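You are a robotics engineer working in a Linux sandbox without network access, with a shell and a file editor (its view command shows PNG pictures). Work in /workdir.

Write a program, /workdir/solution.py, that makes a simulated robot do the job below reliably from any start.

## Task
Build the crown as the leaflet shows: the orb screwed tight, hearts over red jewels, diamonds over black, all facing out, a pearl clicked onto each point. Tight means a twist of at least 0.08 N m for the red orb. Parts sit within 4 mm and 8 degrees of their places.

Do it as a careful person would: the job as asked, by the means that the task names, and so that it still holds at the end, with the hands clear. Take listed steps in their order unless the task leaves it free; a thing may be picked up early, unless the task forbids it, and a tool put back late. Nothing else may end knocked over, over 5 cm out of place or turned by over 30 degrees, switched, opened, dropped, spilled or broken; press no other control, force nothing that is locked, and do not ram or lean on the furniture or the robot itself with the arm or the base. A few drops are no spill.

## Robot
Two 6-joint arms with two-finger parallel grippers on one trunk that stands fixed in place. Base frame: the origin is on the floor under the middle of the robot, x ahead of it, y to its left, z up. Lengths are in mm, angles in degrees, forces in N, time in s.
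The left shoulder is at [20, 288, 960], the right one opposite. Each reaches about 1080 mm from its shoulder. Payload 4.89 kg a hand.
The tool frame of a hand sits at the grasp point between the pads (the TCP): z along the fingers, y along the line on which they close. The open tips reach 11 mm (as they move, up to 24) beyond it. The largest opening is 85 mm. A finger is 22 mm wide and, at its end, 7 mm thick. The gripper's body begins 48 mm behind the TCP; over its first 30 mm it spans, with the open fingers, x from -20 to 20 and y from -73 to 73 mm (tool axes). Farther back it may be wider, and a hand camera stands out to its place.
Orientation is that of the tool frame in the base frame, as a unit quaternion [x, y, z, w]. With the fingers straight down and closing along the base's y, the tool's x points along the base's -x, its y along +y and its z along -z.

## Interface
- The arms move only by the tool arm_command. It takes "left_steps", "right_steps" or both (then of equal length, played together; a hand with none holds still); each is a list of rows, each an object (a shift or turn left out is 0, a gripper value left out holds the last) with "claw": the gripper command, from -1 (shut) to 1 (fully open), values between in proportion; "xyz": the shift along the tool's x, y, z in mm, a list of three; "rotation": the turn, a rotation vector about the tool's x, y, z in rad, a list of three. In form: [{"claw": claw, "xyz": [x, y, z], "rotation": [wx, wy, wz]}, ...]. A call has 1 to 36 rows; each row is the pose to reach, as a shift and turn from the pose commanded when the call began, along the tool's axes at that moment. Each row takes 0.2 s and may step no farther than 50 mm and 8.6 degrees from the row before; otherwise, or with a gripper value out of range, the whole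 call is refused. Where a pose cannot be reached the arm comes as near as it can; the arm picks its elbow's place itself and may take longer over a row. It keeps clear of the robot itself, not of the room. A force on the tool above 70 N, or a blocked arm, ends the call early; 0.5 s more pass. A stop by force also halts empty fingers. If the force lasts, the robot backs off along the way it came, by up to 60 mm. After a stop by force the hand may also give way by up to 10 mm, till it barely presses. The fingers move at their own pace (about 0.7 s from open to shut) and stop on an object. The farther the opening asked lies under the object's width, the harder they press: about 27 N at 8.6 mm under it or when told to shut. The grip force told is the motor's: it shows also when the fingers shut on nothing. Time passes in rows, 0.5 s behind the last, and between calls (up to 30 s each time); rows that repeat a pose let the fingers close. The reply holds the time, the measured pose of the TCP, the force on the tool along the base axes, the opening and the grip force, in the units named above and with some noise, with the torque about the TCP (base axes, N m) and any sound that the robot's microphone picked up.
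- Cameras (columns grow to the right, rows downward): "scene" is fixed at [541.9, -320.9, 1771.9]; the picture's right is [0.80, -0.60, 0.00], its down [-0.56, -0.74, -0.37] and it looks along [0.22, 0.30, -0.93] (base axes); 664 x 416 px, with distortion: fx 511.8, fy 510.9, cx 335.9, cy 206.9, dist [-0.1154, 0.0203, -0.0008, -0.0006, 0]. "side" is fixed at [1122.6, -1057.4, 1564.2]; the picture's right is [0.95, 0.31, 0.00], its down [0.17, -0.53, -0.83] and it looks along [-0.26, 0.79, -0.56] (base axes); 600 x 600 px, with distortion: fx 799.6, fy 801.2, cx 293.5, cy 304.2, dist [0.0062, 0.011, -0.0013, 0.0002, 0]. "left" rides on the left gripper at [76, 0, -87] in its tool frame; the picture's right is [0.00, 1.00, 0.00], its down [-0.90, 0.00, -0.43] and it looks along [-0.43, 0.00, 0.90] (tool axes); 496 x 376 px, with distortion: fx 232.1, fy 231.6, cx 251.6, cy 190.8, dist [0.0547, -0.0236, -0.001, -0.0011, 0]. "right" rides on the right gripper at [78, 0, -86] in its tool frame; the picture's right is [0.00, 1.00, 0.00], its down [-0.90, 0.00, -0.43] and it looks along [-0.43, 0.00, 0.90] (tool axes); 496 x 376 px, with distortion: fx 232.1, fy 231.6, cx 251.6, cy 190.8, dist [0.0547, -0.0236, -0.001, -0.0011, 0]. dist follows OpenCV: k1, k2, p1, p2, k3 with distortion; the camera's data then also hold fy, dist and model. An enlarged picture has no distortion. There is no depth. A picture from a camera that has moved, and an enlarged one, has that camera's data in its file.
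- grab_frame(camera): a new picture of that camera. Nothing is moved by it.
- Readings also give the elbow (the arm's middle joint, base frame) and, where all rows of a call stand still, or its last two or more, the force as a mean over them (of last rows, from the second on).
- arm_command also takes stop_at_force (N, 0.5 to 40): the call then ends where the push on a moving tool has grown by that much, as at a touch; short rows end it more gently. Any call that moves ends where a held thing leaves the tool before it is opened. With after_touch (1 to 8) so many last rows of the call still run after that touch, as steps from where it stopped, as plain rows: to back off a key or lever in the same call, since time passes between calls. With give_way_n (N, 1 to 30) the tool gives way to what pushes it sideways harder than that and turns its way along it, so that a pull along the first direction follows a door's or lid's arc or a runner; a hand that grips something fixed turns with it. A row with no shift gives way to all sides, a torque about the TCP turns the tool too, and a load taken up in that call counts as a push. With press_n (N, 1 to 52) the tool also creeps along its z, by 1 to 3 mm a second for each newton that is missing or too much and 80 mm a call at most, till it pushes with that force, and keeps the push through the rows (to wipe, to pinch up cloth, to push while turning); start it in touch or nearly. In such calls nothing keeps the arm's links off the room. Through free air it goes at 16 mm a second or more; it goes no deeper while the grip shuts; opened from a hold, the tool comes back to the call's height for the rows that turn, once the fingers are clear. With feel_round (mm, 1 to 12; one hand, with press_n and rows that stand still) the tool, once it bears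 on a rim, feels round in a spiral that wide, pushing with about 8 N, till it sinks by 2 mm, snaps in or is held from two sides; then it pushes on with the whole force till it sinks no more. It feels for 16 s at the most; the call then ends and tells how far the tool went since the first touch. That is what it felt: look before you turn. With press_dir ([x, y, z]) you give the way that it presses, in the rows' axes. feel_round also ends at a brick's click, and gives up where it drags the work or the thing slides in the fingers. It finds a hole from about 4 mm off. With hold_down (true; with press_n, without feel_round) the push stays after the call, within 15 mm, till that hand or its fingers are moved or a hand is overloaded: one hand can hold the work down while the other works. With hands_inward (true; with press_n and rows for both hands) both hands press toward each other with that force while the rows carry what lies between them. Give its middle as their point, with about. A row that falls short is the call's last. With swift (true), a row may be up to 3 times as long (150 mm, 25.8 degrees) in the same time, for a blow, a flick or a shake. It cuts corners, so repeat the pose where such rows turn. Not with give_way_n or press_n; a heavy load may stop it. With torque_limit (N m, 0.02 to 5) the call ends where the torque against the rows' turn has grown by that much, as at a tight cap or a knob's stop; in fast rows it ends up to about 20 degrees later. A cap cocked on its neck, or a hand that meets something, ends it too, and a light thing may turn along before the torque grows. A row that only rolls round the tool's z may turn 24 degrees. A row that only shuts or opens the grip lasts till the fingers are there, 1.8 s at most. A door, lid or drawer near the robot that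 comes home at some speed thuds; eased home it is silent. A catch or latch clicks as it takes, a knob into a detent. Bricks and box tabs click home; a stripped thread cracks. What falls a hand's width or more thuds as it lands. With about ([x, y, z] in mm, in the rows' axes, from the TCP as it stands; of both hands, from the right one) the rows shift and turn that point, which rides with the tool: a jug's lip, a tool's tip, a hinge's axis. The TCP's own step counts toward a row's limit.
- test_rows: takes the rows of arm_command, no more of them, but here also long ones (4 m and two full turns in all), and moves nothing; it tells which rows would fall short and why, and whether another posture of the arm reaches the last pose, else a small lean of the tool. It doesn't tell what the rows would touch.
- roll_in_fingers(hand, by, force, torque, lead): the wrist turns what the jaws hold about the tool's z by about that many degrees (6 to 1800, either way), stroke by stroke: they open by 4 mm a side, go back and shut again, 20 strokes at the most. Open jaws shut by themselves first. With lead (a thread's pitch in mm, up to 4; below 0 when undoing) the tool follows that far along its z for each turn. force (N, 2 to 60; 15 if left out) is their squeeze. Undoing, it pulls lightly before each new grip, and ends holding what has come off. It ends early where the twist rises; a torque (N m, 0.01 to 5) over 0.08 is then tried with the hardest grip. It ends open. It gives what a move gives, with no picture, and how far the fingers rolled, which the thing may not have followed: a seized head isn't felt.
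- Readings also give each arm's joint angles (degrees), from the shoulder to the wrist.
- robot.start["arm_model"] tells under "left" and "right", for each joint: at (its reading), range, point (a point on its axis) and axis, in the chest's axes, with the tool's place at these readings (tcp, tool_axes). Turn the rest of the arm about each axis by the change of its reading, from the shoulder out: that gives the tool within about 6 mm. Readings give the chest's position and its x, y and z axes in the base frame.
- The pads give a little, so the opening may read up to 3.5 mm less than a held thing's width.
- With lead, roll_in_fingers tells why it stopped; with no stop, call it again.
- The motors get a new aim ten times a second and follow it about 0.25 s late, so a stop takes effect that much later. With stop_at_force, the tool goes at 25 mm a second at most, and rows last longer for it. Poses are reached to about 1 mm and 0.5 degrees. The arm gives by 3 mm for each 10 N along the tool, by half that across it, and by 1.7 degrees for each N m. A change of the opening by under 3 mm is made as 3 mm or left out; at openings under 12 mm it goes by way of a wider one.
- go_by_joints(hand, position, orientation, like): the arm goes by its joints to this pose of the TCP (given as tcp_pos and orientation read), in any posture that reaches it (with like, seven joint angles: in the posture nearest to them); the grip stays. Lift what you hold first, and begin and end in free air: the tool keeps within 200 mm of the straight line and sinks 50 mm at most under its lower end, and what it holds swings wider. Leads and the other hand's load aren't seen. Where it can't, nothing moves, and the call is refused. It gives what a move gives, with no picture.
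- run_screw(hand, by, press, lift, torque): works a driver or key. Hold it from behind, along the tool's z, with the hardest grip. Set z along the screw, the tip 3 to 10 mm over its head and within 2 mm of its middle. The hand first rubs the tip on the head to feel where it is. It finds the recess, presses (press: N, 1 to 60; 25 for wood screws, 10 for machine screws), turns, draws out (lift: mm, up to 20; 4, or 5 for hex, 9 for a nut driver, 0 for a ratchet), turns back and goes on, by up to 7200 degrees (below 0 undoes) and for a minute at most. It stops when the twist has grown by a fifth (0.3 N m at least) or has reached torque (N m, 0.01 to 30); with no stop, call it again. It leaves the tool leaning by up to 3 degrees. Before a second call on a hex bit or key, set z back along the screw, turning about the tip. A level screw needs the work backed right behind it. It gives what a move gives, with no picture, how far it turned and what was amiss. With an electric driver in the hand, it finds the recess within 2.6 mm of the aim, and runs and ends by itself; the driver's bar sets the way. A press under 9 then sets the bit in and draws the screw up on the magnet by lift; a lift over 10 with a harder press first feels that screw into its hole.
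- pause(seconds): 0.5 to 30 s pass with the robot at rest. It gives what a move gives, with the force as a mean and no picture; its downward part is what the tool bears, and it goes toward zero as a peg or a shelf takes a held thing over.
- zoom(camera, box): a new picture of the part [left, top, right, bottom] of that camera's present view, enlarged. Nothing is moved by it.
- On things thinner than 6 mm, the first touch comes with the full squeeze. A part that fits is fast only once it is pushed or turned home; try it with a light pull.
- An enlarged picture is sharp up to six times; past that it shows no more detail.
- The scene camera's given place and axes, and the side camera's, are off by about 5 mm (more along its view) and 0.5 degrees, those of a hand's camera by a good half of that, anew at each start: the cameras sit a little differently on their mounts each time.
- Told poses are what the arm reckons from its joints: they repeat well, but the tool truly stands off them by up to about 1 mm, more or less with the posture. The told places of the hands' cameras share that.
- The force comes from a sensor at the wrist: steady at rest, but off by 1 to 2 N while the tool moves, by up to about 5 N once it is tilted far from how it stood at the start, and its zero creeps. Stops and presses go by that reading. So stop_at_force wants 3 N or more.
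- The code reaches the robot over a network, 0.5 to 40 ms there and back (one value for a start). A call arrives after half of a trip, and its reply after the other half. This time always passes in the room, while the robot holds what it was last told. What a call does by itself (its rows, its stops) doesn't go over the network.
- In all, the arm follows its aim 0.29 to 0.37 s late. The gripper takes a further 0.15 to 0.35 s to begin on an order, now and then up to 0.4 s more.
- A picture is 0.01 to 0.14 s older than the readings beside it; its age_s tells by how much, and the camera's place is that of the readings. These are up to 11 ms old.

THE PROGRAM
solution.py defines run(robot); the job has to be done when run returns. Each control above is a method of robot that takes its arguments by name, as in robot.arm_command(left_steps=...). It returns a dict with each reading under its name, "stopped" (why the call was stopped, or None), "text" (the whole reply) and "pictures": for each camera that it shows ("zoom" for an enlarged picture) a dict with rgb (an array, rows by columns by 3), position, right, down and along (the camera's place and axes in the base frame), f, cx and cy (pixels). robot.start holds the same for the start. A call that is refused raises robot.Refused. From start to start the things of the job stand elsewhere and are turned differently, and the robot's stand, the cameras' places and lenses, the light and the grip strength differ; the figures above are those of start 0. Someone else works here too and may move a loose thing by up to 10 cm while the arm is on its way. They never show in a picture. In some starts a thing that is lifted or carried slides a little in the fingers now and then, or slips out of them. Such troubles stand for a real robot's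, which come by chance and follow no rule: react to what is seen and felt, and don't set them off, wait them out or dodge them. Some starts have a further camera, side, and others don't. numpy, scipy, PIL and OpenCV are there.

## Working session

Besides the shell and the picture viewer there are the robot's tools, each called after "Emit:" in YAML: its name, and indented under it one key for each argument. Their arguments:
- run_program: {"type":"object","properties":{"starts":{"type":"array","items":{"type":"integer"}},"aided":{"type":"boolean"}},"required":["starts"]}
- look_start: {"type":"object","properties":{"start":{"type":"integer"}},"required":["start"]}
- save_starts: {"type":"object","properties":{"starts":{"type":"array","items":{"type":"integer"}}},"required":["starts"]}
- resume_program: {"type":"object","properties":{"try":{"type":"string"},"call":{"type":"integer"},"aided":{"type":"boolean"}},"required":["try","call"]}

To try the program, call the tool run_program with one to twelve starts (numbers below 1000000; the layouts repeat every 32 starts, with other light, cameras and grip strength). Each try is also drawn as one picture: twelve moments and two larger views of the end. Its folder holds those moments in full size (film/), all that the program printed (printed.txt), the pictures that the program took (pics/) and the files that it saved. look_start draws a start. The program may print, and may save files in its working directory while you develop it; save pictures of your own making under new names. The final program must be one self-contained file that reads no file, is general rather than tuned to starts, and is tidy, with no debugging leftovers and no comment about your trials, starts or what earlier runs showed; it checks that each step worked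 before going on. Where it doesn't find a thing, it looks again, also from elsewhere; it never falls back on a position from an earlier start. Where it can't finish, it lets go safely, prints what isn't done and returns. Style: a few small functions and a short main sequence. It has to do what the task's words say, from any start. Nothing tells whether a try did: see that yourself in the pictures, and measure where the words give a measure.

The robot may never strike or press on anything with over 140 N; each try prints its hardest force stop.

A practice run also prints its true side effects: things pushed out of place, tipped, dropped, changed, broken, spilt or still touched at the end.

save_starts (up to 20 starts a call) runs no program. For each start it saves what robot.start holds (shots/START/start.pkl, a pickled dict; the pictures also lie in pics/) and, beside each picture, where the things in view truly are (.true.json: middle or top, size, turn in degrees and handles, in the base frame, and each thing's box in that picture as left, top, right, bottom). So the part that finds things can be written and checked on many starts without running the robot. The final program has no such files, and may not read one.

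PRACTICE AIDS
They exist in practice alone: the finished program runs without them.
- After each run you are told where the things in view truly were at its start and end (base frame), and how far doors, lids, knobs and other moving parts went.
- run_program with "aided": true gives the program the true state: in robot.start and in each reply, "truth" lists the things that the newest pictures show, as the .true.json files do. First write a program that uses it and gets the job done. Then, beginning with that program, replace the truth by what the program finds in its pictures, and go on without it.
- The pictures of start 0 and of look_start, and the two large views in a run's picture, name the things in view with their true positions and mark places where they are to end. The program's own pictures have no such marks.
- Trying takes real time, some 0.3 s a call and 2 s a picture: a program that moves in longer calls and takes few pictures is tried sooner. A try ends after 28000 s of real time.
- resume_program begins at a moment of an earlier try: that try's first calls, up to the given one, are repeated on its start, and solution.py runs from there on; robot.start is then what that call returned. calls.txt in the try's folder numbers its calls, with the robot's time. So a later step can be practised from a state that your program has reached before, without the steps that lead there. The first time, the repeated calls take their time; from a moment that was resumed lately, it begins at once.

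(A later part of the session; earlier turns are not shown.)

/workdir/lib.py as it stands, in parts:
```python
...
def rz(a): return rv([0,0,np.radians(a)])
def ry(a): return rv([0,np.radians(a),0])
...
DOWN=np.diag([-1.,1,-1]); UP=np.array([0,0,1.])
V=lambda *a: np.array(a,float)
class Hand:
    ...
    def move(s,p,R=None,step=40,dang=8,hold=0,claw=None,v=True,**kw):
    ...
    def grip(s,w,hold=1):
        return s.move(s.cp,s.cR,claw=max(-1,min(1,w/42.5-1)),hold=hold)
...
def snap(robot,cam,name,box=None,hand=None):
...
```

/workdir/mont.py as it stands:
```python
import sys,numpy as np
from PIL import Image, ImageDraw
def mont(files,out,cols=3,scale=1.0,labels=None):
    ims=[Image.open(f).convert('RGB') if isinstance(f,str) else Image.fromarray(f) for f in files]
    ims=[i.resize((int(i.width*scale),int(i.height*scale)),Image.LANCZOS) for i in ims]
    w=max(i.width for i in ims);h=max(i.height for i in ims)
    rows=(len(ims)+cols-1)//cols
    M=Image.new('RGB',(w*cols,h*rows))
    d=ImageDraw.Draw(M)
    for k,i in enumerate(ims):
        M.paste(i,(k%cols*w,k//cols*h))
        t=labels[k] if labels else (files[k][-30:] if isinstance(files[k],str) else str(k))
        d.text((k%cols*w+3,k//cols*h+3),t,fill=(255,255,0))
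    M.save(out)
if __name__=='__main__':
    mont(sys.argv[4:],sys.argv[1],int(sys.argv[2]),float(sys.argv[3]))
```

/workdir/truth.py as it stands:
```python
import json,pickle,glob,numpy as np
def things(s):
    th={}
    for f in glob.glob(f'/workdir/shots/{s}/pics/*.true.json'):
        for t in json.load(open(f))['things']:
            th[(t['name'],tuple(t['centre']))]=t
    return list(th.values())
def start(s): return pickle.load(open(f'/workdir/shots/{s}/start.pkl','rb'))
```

Emit:
run_program:
  starts: [3]
  aided: true

```text
start 3: the program ran to its end; ended at 17 s after 21 calls; force stops 0; side effects: none; picture: runs/005_start3/film.png
truly, at the start (base frame, mm): crown band middle [734.0, 4.0, 776.0], turned 162.0 degrees; tall heart point middle [729.0, 201.0, 799.0], turned -86.0 degrees; short diamond point middle [708.0, -166.0, 788.0], turned -97.0 degrees; tall heart point middle [869.0, 210.0, 799.0], turned -86.0 degrees; short diamond point middle [799.0, 206.0, 788.0], turned -86.0 degrees; tall heart point middle [847.0, -184.0, 799.0], turned -97.0 degrees; short diamond point middle [777.0, -175.0, 788.0], turned -97.0 degrees; pearl middle [848.0, 336.0, 750.0], turned 122.0 degrees; pearl middle [812.0, -364.0, 750.0], turned 85.0 degrees; pearl middle [650.0, 233.0, 750.0], turned -12.0 degrees; pearl middle [899.0, 44.0, 750.0], turned -33.0 degrees; pearl middle [751.0, 384.0, 750.0], turned 17.0 degrees; pearl middle [665.0, -331.0, 750.0], turned 151.0 degrees; red orb middle [951.0, -294.0, 754.0], turned 20.0 degrees; slotted block middle [777.0, -175.0, 753.0], turned -97.0 degrees; rib section middle [688.0, -521.0, 754.0], turned -82.0 degrees
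truly, at the end (base frame, mm): crown band middle [734.0, 4.0, 776.0], turned 162.0 degrees; tall heart point middle [729.0, 201.0, 799.0], turned -86.0 degrees; short diamond point middle [708.0, -166.0, 788.0], turned -97.0 degrees; tall heart point middle [869.0, 210.0, 799.0], turned -86.0 degrees; short diamond point middle [799.0, 206.0, 788.0], turned -86.0 degrees; tall heart point middle [847.0, -184.0, 799.0], turned -97.0 degrees; short diamond point middle [777.0, -175.0, 788.0], turned -97.0 degrees; pearl middle [848.0, 336.0, 750.0], turned 122.0 degrees; pearl middle [812.0, -364.0, 750.0], turned 85.0 degrees; pearl middle [650.0, 233.0, 750.0], turned -12.0 degrees; pearl middle [899.0, 44.0, 750.0], turned -33.0 degrees; pearl middle [751.0, 384.0, 750.0], turned 17.0 degrees; pearl middle [665.0, -331.0, 750.0], turned 151.0 degrees; red orb middle [951.0, -294.0, 754.0], turned 20.0 degrees; slotted block middle [777.0, -175.0, 753.0], turned -97.0 degrees; slotted block middle [799.0, 206.0, 753.0], turned -86.0 degrees
right_wrist_torque', 'right_width', 'right_grasp_force', 'right_joint angles', 'right_elbow', "right joints allow a turn about the tool's z of", 'chest position', 'chest axes', 'truth', 'pictures']) dict_keys([])
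t: 1.2
left_tcp_pos: [517.9, 214.0, 1099.1]
left_orientation: [0.001, 1.0, 0.0, 0.001]
left_force: [0.2, -0.3, 0.2]
left_wrist_torque: [0.04, 0.02, 0.01]
left_width: 85.2
left_grasp_force: 0.2
left_joint angles: [8.8, -0.7, 0.0, 97.2, 96.5, 90.0, 8.7]
left_elbow: [54.1, 414.1, 1385.0]
right_tcp_pos: [700.2, -299.3, 1000.1]
right_orientation: [0.0, 1.0, 0.0, 0.0]
right_force: [-0.2, 0.0, 0.1]
right_wrist_torque: [0.0, -0.05, 0.01]
right_width: 85.2
right_grasp_force: 0.1
right_joint angles: [-1.2, 22.4, 0.0, 84.1, 106.4, 90.0, -1.2]
right_elbow: [221.9, -416.1, 1352.9]
right joints allow a turn about the tool's z of: [170.0, -170.0]
chest position: [0.0, 0.2, 960.0]
chest axes: [[1.0, 0.0, 0.0001], [0.0, 1.0, -0.0001], [-0.0001, 0.0001, 1.0]]
r t 2.2 [ 700.1 -299.3 1000. ] err [0.1 0.7 0. ] [ 0.   -0.11  0.  ] F [-0.1 -0.5  0.3] T [0.07, -0.03, 0.0] w 85.2 0.0  ["right joints allow a turn about the tool's z of: [170.0, -170.0]"]
r t 4.0 [ 700.1 -299.3 1000. ] err [0.1 0.7 0. ] [ 0.   -0.11  0.  ] F [ 0.1 -0.4  0.3] T [0.05, -0.01, 0.01] w 40.4 0.2  ["right joints allow a turn about the tool's z of: [170.0, -170.0]"]
r t 5.7 [ 700.1 -299.3 1000. ] err [0.1 0.7 0. ] [ 0.   -0.11  0.  ] F [-0.2 -0.4  0.5] T [0.05, -0.05, 0.01] w 20.4 0.2  ["right joints allow a turn about the tool's z of: [170.0, -170.0]"]
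r t 7.3 [ 700.1 -299.3 1000. ] err [0.1 0.7 0. ] [ 0.   -0.11  0.  ] F [-0.1 -0.3  0.4] T [0.03, -0.03, 0.01] w 0.0 29.7  ["right joints allow a turn about the tool's z of: [170.0, -170.0]"]
r t 9.3 [599.4 -99.8 999.5] err [-0.6  0.2 -0.5] [-0.23 -0.11  0.  ] F [-0.2 -0.2  0.9] T [0.04, -0.02, -0.02] w 0.0 29.4  ["right joints allow a turn about the tool's z of: [150.0, -190.0]"]
l t 12.7 [ 600.1  149.8 1000. ] err [ 0.1 -0.2  0. ] [-0.    0.16  0.08] F [ 0.6  1.2 -1.1] T [-0.18, 0.07, -0.07] w 85.2 0.1  ["left joints allow a turn about the tool's z of: [50.0, -300.0]"]
r t 15.8 [600.1 -99.9 999.8] err [ 0.1  0.1 -0.2] [ 0.16 -0.    0.16] F [-0.5 -0.4 -0.2] T [0.06, -0.07, -0.01] w 0.0 29.3  ["right joints allow a turn about the tool's z of: [240.0, -100.0]"]
r t 17.4 [600.1 -99.9 999.8] err [ 0.1  0.1 -0.2] [ 0.16 -0.    0.16] F [-0.5 -0.6  0.3] T [0.09, -0.06, -0.02] w 18.0 0.1  ["right joints allow a turn about the tool's z of: [240.0, -100.0]"]
```

```bash
cd /workdir/runs/005_start3; python3 ../../mont.py ../../v/a.png 4 1 f85.png f40.png f20.png f0.png fz85.png fz40.png fz20.png fz0.png g0.png g1.png g1z.png g2z.png; cat calls.txt | cut -c1-200 | head
```

```text
1 1.2 s arm_command
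2 2.2 s arm_command
3 2.2 s grab_frame
4 2.4 s zoom
5 4.0 s arm_command
6 4.0 s grab_frame
7 4.2 s zoom
8 5.7 s arm_command
9 5.7 s grab_frame
10 5.8 s zoom
```

View /workdir/v/a.png

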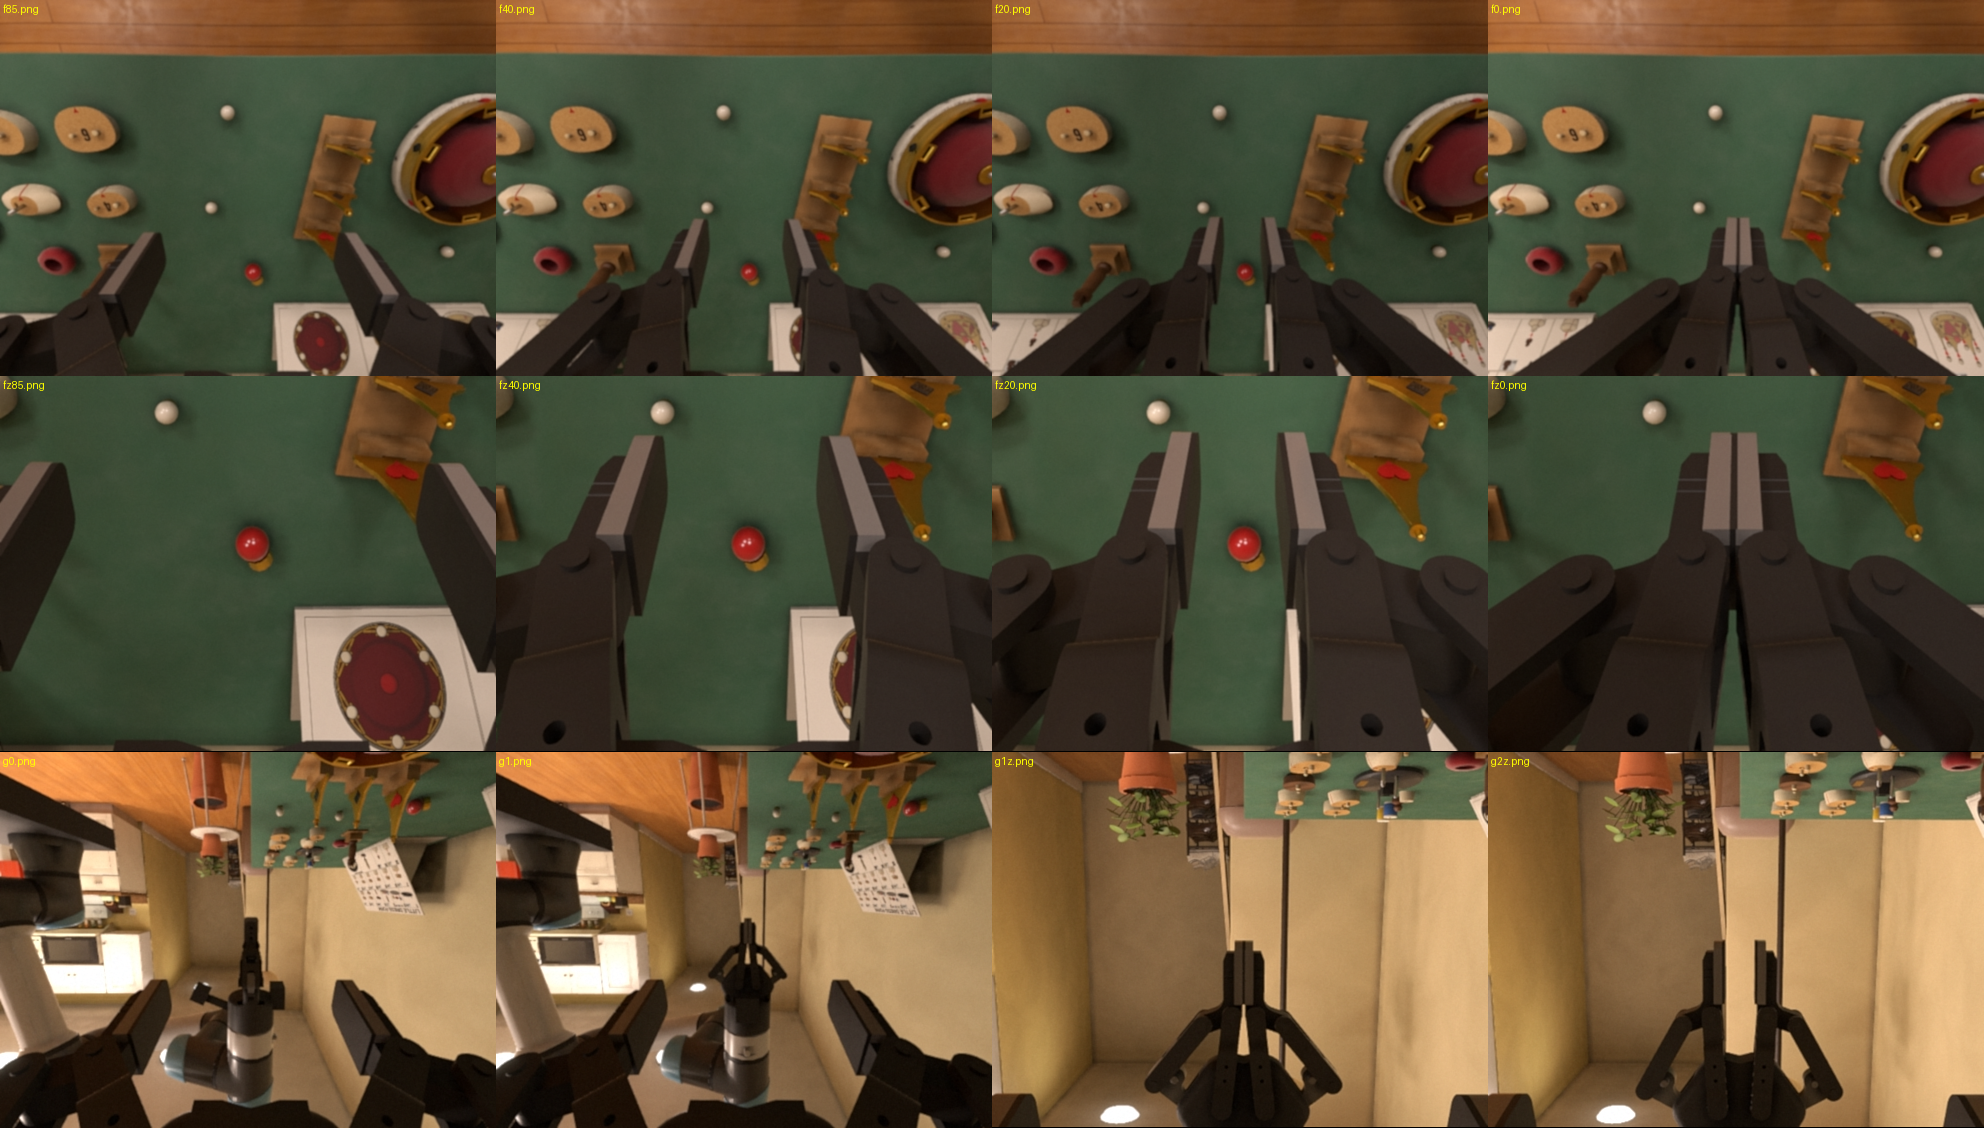

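```bash
cd /workdir; cat >> lib.py <<'E'
def project(p,X):
    d=np.asarray(X,float)-p['position']; z=d@p['along']
    return np.stack([p['cx']+p['f']*(d@p['right'])/z,p['cy']+p.get('fy',p['f'])*(d@p['down'])/z],-1)
CAMP=V(77,0,-86.5); CAMZ=V(-.427,0,.904); CAMY=V(-.904,0,-.427)
def campose(target,dist,az,el):
    """tool pose for which the camera looks at target from dist, looking toward azimuth az, el degrees down"""
    R=rz(az)@ry(-(90-el)+25.3)@DOWN
    c=target-dist*(R@CAMZ)
    return c-R@CAMP,R
def zoomat(robot,h,X,half,name):
    c=h.p+h.R@CAMP; d=h.R.T@(X-c); z=d@CAMZ
    u,v=251.6+232*d[1]/z,190.8+232*(d@CAMY)/z; r=232*half/z
    return snap(robot,h.n,name,[max(0,u-r*1.32),max(0,v-r),min(496,u+r*1.32),min(376,v+r)],h)
E
cat > e2.py <<'E'
def run(robot):
    L,R=Hand(robot,'left'),Hand(robot,'right')
    c=V(734,4,776)
    X=V(729,201,810)
    p,Rt=campose(X,190,4,30); print(p)
    L.move(p+V(0,0,100),Rt); L.move(p,Rt)
    snap(robot,'left','h0',hand=L); zoomat(robot,L,X,55,'h1')
    X=V(708,-166,800)
    p,Rt=campose(X,190,-7,30); print(p)
    R.move(p+V(0,0,100),Rt); R.move(p,Rt)
    snap(robot,'right','d0',hand=R); zoomat(robot,R,X,45,'d1')
    R.move(p+V(0,0,100),Rt)
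    X=V(734,4,800)
    p,Rt=campose(X,220,0,90); print(p)
    R.move(p+V(0,0,50),Rt); R.move(p,Rt)
    snap(robot,'right','c0',hand=R); zoomat(robot,R,X,100,'c1'); zoomat(robot,R,X,30,'c2')
    a=np.radians(162)
    zoomat(robot,R,X+76*V(np.cos(a),np.sin(a),-.15),30,'c3')
    # pinch rim and lift / drag
    Rg=rz(90+12)@DOWN; a=np.radians(192)
    g=V(734,4,0)+84*V(np.cos(a),np.sin(a),0)
    R.move(g+V(0,0,880),Rg,claw=-.4)
    snap(robot,'left','k0',hand=L)
    R.move(g+V(0,0,797),Rg,step=15)
    R.grip(0)
    R.move(R.cp,hold=4)
    R.move(R.cp+V(0,0,10),step=3,hold=3)
    R.move(R.cp,hold=4)
    snap(robot,'left','k1',hand=L)
    R.move(R.cp+V(0,0,-10),step=3,hold=3)
    R.move(R.cp+V(70,0,0),rz(40)@Rg,step=5,hold=3)
    R.grip(25)
    R.move(R.cp+V(0,0,100))
    snap(robot,'scene','k2')
E
cat lib.py e2.py > solution.py
```

```text
(no output)
```

Emit:
run_program:
  starts: [3]
  aided: true

```text
start 3: the program ran to its end; ended at 33 s after 28 calls; force stops 0; side effects: crown band is still touched; picture: runs/006_start3/film.png
truly, at the start (base frame, mm): crown band middle [734.0, 4.0, 776.0], turned 162.0 degrees; tall heart point middle [729.0, 201.0, 799.0], turned -86.0 degrees; short diamond point middle [708.0, -166.0, 788.0], turned -97.0 degrees; tall heart point middle [869.0, 210.0, 799.0], turned -86.0 degrees; short diamond point middle [799.0, 206.0, 788.0], turned -86.0 degrees; tall heart point middle [847.0, -184.0, 799.0], turned -97.0 degrees; short diamond point middle [777.0, -175.0, 788.0], turned -97.0 degrees; pearl middle [848.0, 336.0, 750.0], turned 122.0 degrees; pearl middle [812.0, -364.0, 750.0], turned 85.0 degrees; pearl middle [650.0, 233.0, 750.0], turned -12.0 degrees; pearl middle [899.0, 44.0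, 750.0], turned -33.0 degrees; pearl middle [751.0, 384.0, 750.0], turned 17.0 degrees; pearl middle [665.0, -331.0, 750.0], turned 151.0 degrees; red orb middle [951.0, -294.0, 754.0], turned 20.0 degrees; slotted block middle [777.0, -175.0, 753.0], turned -97.0 degrees; rib section middle [688.0, -521.0, 754.0], turned -82.0 degrees
truly, at the end (base frame, mm): crown band middle [753.0, 41.0, 860.0], turned -160.0 degrees; tall heart point middle [729.0, 201.0, 799.0], turned -86.0 degrees; short diamond point middle [708.0, -166.0, 788.0], turned -97.0 degrees; tall heart point middle [869.0, 210.0, 799.0], turned -86.0 degrees; short diamond point middle [799.0, 206.0, 788.0], turned -86.0 degrees; tall heart point middle [847.0, -184.0, 799.0], turned -97.0 degrees; short diamond point middle [777.0, -175.0, 788.0], turned -97.0 degrees; pearl middle [848.0, 336.0, 750.0], turned 122.0 degrees; pearl middle [812.0, -364.0, 750.0], turned 85.0 degrees; pearl middle [650.0, 233.0, 750.0], turned -12.0 degrees; pearl middle [899.0, 44.0, 750.0], turned -33.0 degrees; pearl middle [751.0, 384.0, 750.0], turned 17.0 degrees; pearl middle [665.0, -331.0, 750.0], turned 151.0 degrees; red orb middle [951.0, -294.0, 754.0], turned 20.0 degrees; slotted block middle [799.0, 206.0, 753.0], turned -86.0 degrees; slotted block middle [777.0, -175.0, 753.0], turned -97.0 degrees
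.84023914]
r t 10.1 [756.5 -10.9 960.2] err [-10.2 -14.9   1.4] [-0.44 -5.72 -0.37] F [ 0.8 -0.8  0.2] T [0.07, 0.1, 0.01] w 85.2 0.0  ['right hand out of reach, approached as far as the arm can: row 8 (row 8: joint 3 at its end (1 is at the shoulder); short by 19.0 mm and 6.0 degrees)', "right joints allow a turn about the tool's z of: [150.0, -190.0]"]
r t 11.1 [760.4 -11.9 909.9] err [ -6.3 -15.9   1.1] [-0.44 -5.6  -0.37] F [-0.4 -0.4  1. ] T [0.05, -0.13, 0.04] w 85.2 0.0  ["right joints allow a turn about the tool's z of: [150.0, -190.0]"]
r t 14.9 [650.1 -28.3 870.3] err [ -1.7 -14.8  -9.7] [-0.36 -5.91 -0.54] F [0.  0.  0.8] T [-0.01, 0.02, -0.01] w 25.6 0.1  ["right joints allow a turn about the tool's z of: [250.0, -90.0]"]
r t 16.8 [658.6 -28.5 791.9] err [  6.8 -15.   -5.1] [-0.16 -6.21 -0.63] F [-2.4 -0.3 10. ] T [0.0, -0.28, -0.02] w 26.4 0.7  ["right joints allow a turn about the tool's z of: [250.0, -90.0]"]
r t 18.2 [658.8 -28.7 794.1] err [  7.  -15.2  -2.9] [-0.17 -5.32 -0.63] F [-0.4 -0.7 17.1] T [-0.15, 0.34, 0.05] w 16.0 39.9  ["right joints allow a turn about the tool's z of: [250.0, -90.0]"]
r t 19.8 [658.6 -28.8 794.4] err [  6.8 -15.3  -2.6] [-0.26 -5.24 -0.63] F [-0.6 -1.1 17.2] T [-0.16, 0.31, 0.02] w 16.0 39.6  ["right joints allow a turn about the tool's z of: [250.0, -90.0]"]
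r t 21.8 [657.  -28.5 796.4] err [  5.2 -15.  -10.6] [-0.34 -5.33 -0.63] F [ 0.1 -0.2 -2. ] T [-0.05, 0.21, -0.01] w 15.6 39.6  ["right joints allow a turn about the tool's z of: [250.0, -90.0]"]
r t 23.4 [657.  -28.5 796.4] err [  5.2 -15.  -10.6] [-0.35 -5.17 -0.63] F [ 0.1 -0.8 -2.5] T [0.03, 0.21, -0.01] w 15.6 39.8  ["right joints allow a turn about the tool's z of: [250.0, -90.0]"]
r t 25.5 [657.5 -28.7 794.8] err [  5.7 -15.2  -2.2] [-0.3  -4.92 -0.63] F [-3.8 -2.7 16.9] T [-0.03, 0.53, 0.07] w 15.6 40.6  ["right joints allow a turn about the tool's z of: [250.0, -90.0]"]
r t 29.5 [727.1 -29.6 795.5] err [  5.3 -16.1  -1.5] [-0.56 -5.14 -0.57] F [-1.3 -1.3  4.8] T [-0.05, 0.34, 0.05] w 15.2 39.7  ["right joints allow a turn about the tool's z of: [290.0, -50.0]"]
r t 31.5 [727.1 -30.1 794.8] err [  5.3 -16.6  -2.2] [-0.45 -5.18 -0.57] F [-0.9  0.  -0.9] T [-0.14, -0.09, -0.06] w 25.6 0.1  ["right joints allow a turn about the tool's z of: [290.0, -50.0]"]
r t 33.3 [717.2 -28.6 892.4] err [ -4.6 -15.1  -4.6] [-0.67 -5.47 -0.47] F [-0.5 -0.4 -1.8] T [-0.13, 0.03, -0.02] w 25.6 0.0  ["right joints allow a turn about the tool's z of: [290.0, -50.0]"]
```

```bash
cd /workdir/runs/006_start3; python3 ../../mont.py ../../v/a.png 3 1.3 h0.png h1.png d1.png c0.png c1.png c2.png c3.png k1.png k2.png; head -c 1500 printed.txt
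```

```text
[677.19427724 197.37739097 877.74487651]
l t 2.0 [676.5 197.9 977.9] err [-0.7  0.5  0.2] [-0.04  0.11 -0.05] F [-0.2 -0.4 -0.1] T [0.05, -0.01, -0.05] w 85.2 0.1  ["left joints allow a turn about the tool's z of: [180.0, -160.0]"]
l t 3.2 [676.9 197.9 877.7] err [-0.3  0.5 -0. ] [-0.03 -0.1  -0.05] F [ 0.  -0.6 -0.1] T [0.08, -0.01, -0.01] w 85.2 0.0  ["left joints allow a turn about the tool's z of: [180.0, -160.0]"]
[ 656.45486789 -159.67105359  867.74487651]
r t 5.1 [ 656.6 -159.1  967.8] err [0.1 0.6 0.1] [-0.02 -0.03  0.15] F [-0.7 -0.4  2.6] T [0.11, 0.14, -0.02] w 85.2 0.2  ["right joints allow a turn about the tool's z of: [150.0, -190.0]"]
r t 6.3 [ 656.2 -159.8  867.8] err [-0.3 -0.1  0.1] [-0.02 -0.03  0.15] F [-0.3 -0.6  1.2] T [0.1, 0.08, 0.0] w 85.2 0.1  ["right joints allow a turn about the tool's z of: [150.0, -190.0]"]
r t 7.7 [ 656.4 -159.5  967.5] err [-0.1  0.2 -0.2] [0.06 0.08 0.29] F [-1.   0.1  0.6] T [0.0, -0.06, -0.09] w 85.2 0.0  ["right joints allow a turn about the tool's z of: [150.0, -190.0]"]
[766.7113183    4.         908.84023914]
r t 10.1 [756.5 -10.9 960.2] err [-10.2 -14.9   1.4] [-0.44 -5.72 -0.37] F [ 0.8 -0.8  0.2] T [0.07, 0.1, 0.01] w 85.2 0.0  ['right hand out of reach, approached as far as the arm can: row 8 (row 8: joint 3 at its end (1 is at the shoulder); short by 19.0 mm and 6.0 degrees)', "right joints allow a turn about the tool's z of: [150.0, -190.0]"]
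r t 11.1 [760.4 -11.9 909.9] err [ -6.3 -15.9   1.1] [-0.44 -5.6  -0.37] 
```

View /workdir/v/a.png

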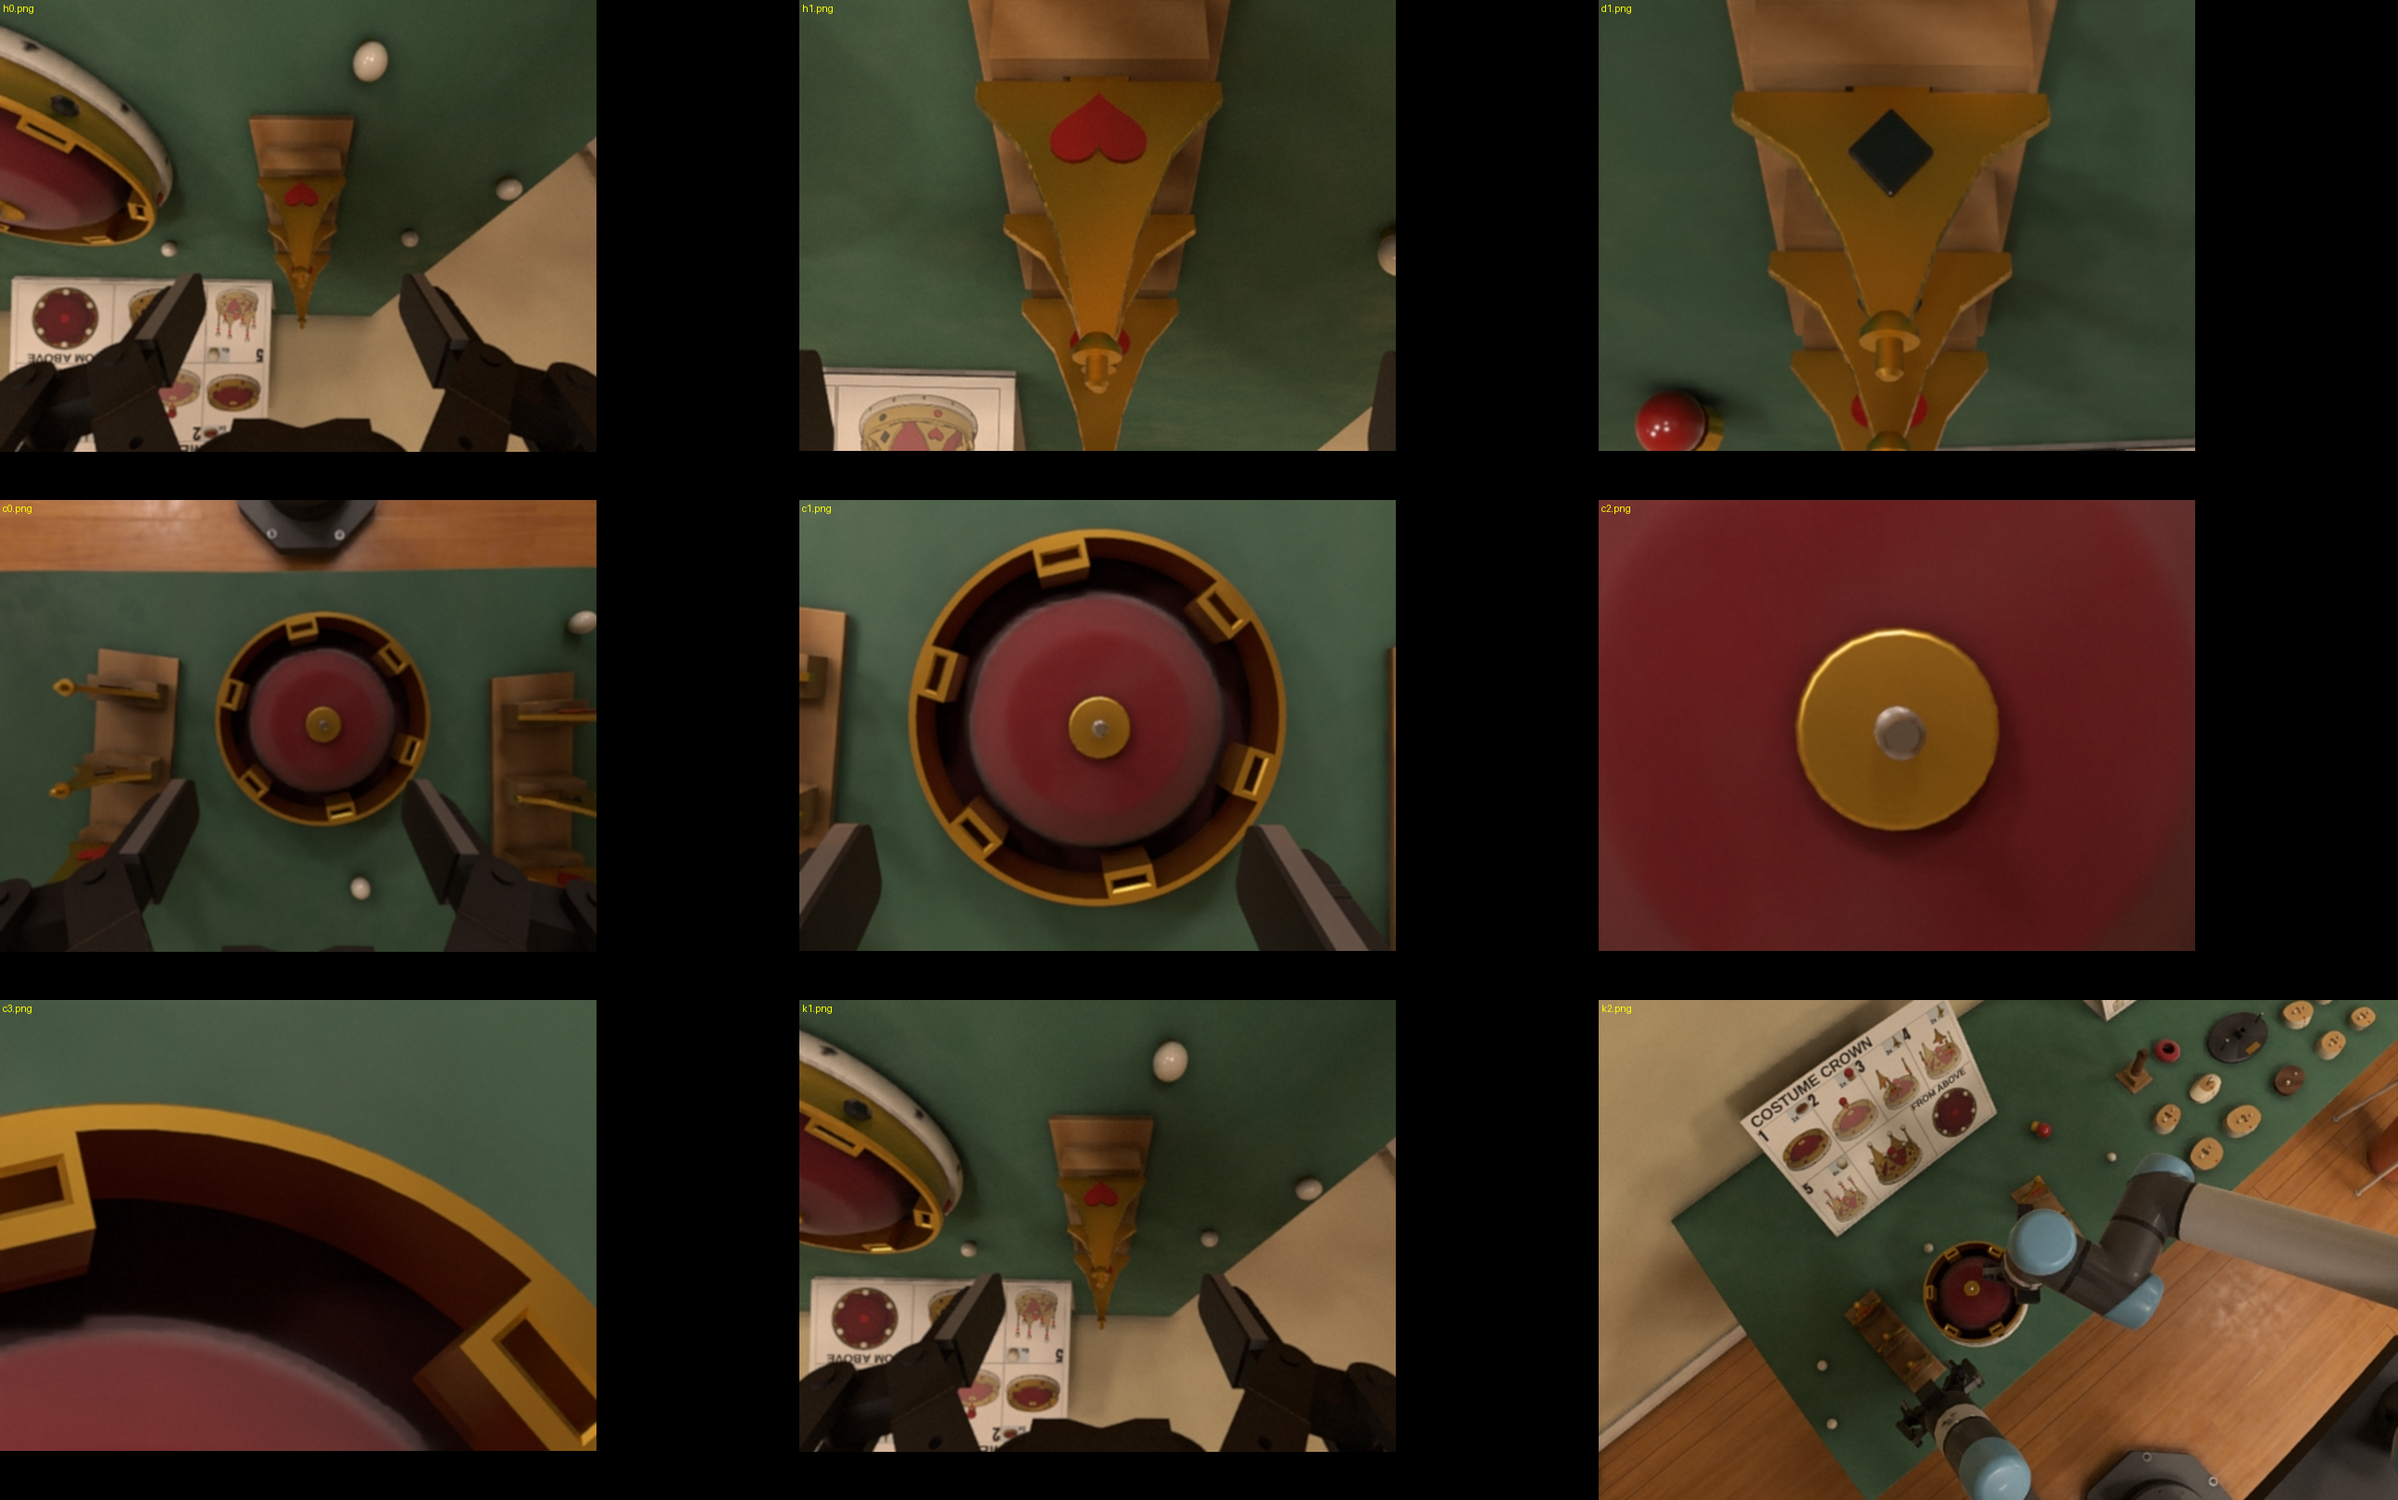

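```bash
cd /workdir; cat > rect.py <<'E'
import pickle,numpy as np,cv2
from lib import *
def load(f): return pickle.load(open(f,'rb'))
def proj(p,X):
    d=np.asarray(X,float)-p['position']; z=d@p['along']; x=d@p['right']/z; y=d@p['down']/z
    if 'dist' in p:
        k1,k2,p1,p2,_=p['dist']; r=x*x+y*y; k=1+k1*r+k2*r*r
        x,y=x*k+2*p1*x*y+p2*(r+2*x*x),y*k+p1*(r+2*y*y)+2*p2*x*y
    return np.stack([p['cx']+p['f']*x,p['cy']+p.get('fy',p['f'])*y],-1)
def rect(p,o,a,b,ha,hb,res=.15,grid=10):
    u=np.arange(-ha,ha,res); v=np.arange(hb,-hb,-res)
    X=o+u[None,:,None]*a+v[:,None,None]*b
    m=proj(p,X).astype(np.float32)
    im=cv2.remap(p['rgb'],m[...,0],m[...,1],cv2.INTER_CUBIC)
    im=np.clip(im*1.5,0,255).astype(np.uint8)
    if grid:
        ov=im.copy()
        for g in np.arange(-200,200,grid):
            x=int(round((g+ha)/res)); y=int(round((hb-g)/res))
            cv2.line(ov,(x,0),(x,10000),(0,255,255),1); cv2.line(ov,(0,y),(10000,y),(0,255,255),1)
            cv2.putText(im,str(g),(x+2,12),0,.4,(255,255,255)); cv2.putText(im,str(g),(2,y-2),0,.4,(255,255,255))
        im=cv2.addWeighted(im,.75,ov,.25,0)
    return im
E
python3 - <<'E'
from rect import *
from mont import mont
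d='runs/006_start3/'
a=np.radians(-86); e=V(np.cos(a),np.sin(a),0); n=np.cross(e,UP)
i1=rect(load(d+'h1.pkl'),V(729,201,810)+2*n,e,UP,45,55,.12)
a=np.radians(-97); e=V(np.cos(a),np.sin(a),0); n=np.cross(e,UP)
i2=rect(load(d+'d1.pkl'),V(708,-166,810)+2*n,e,UP,45,55,.12)
a=np.radians(162); e=V(np.cos(a),np.sin(a),0); n=np.cross(UP,e)
i3=rect(load(d+'c1.pkl'),V(734,4,785),e,n,95,95,.2)
mont([i1,i2,i3],'v/a.png',3)
E
```

```text
(no output)
```

View /workdir/v/a.png

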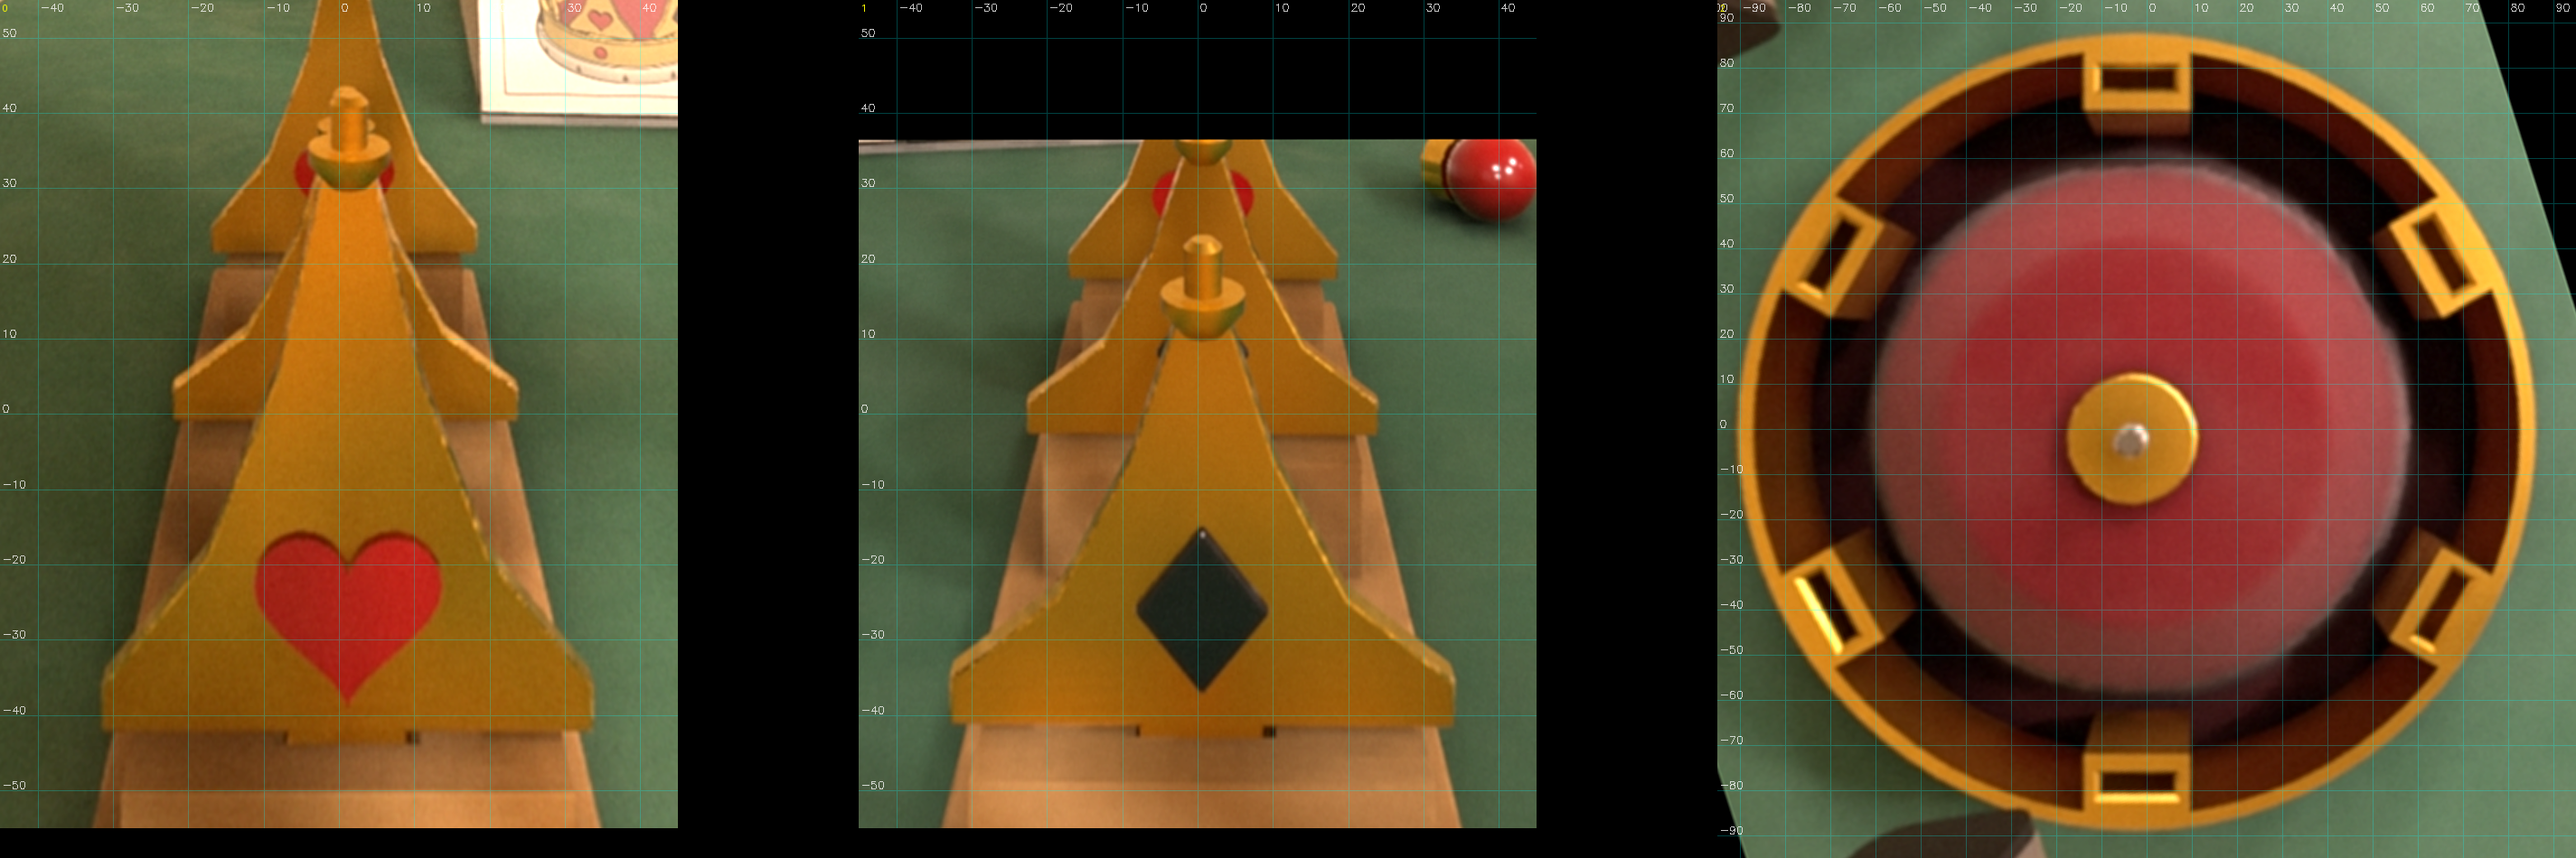

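```bash
cd /workdir; python3 - <<'E'
from rect import *
from truth import *
from mont import mont
ims=[]
for s in [4,9,14,15,17,23,26,28,30,31,6,5]:
    p=start(s)['pictures']['scene']
    im=rect(p,V(800,0,740),V(0,-1,0),V(1,0,0),600,450,2,0)
    for y in (420,-420):
        for r in (800,900): cv2.circle(im,(int((600-y)/2),int((450+800-60)/2)),r//2,(0,255,255),1)
    ims.append(im)
mont(ims,'v/a.png',4,.8,[str(s) for s in [4,9,14,15,17,23,26,28,30,31,6,5]])
E
```

```text
(no output)
```

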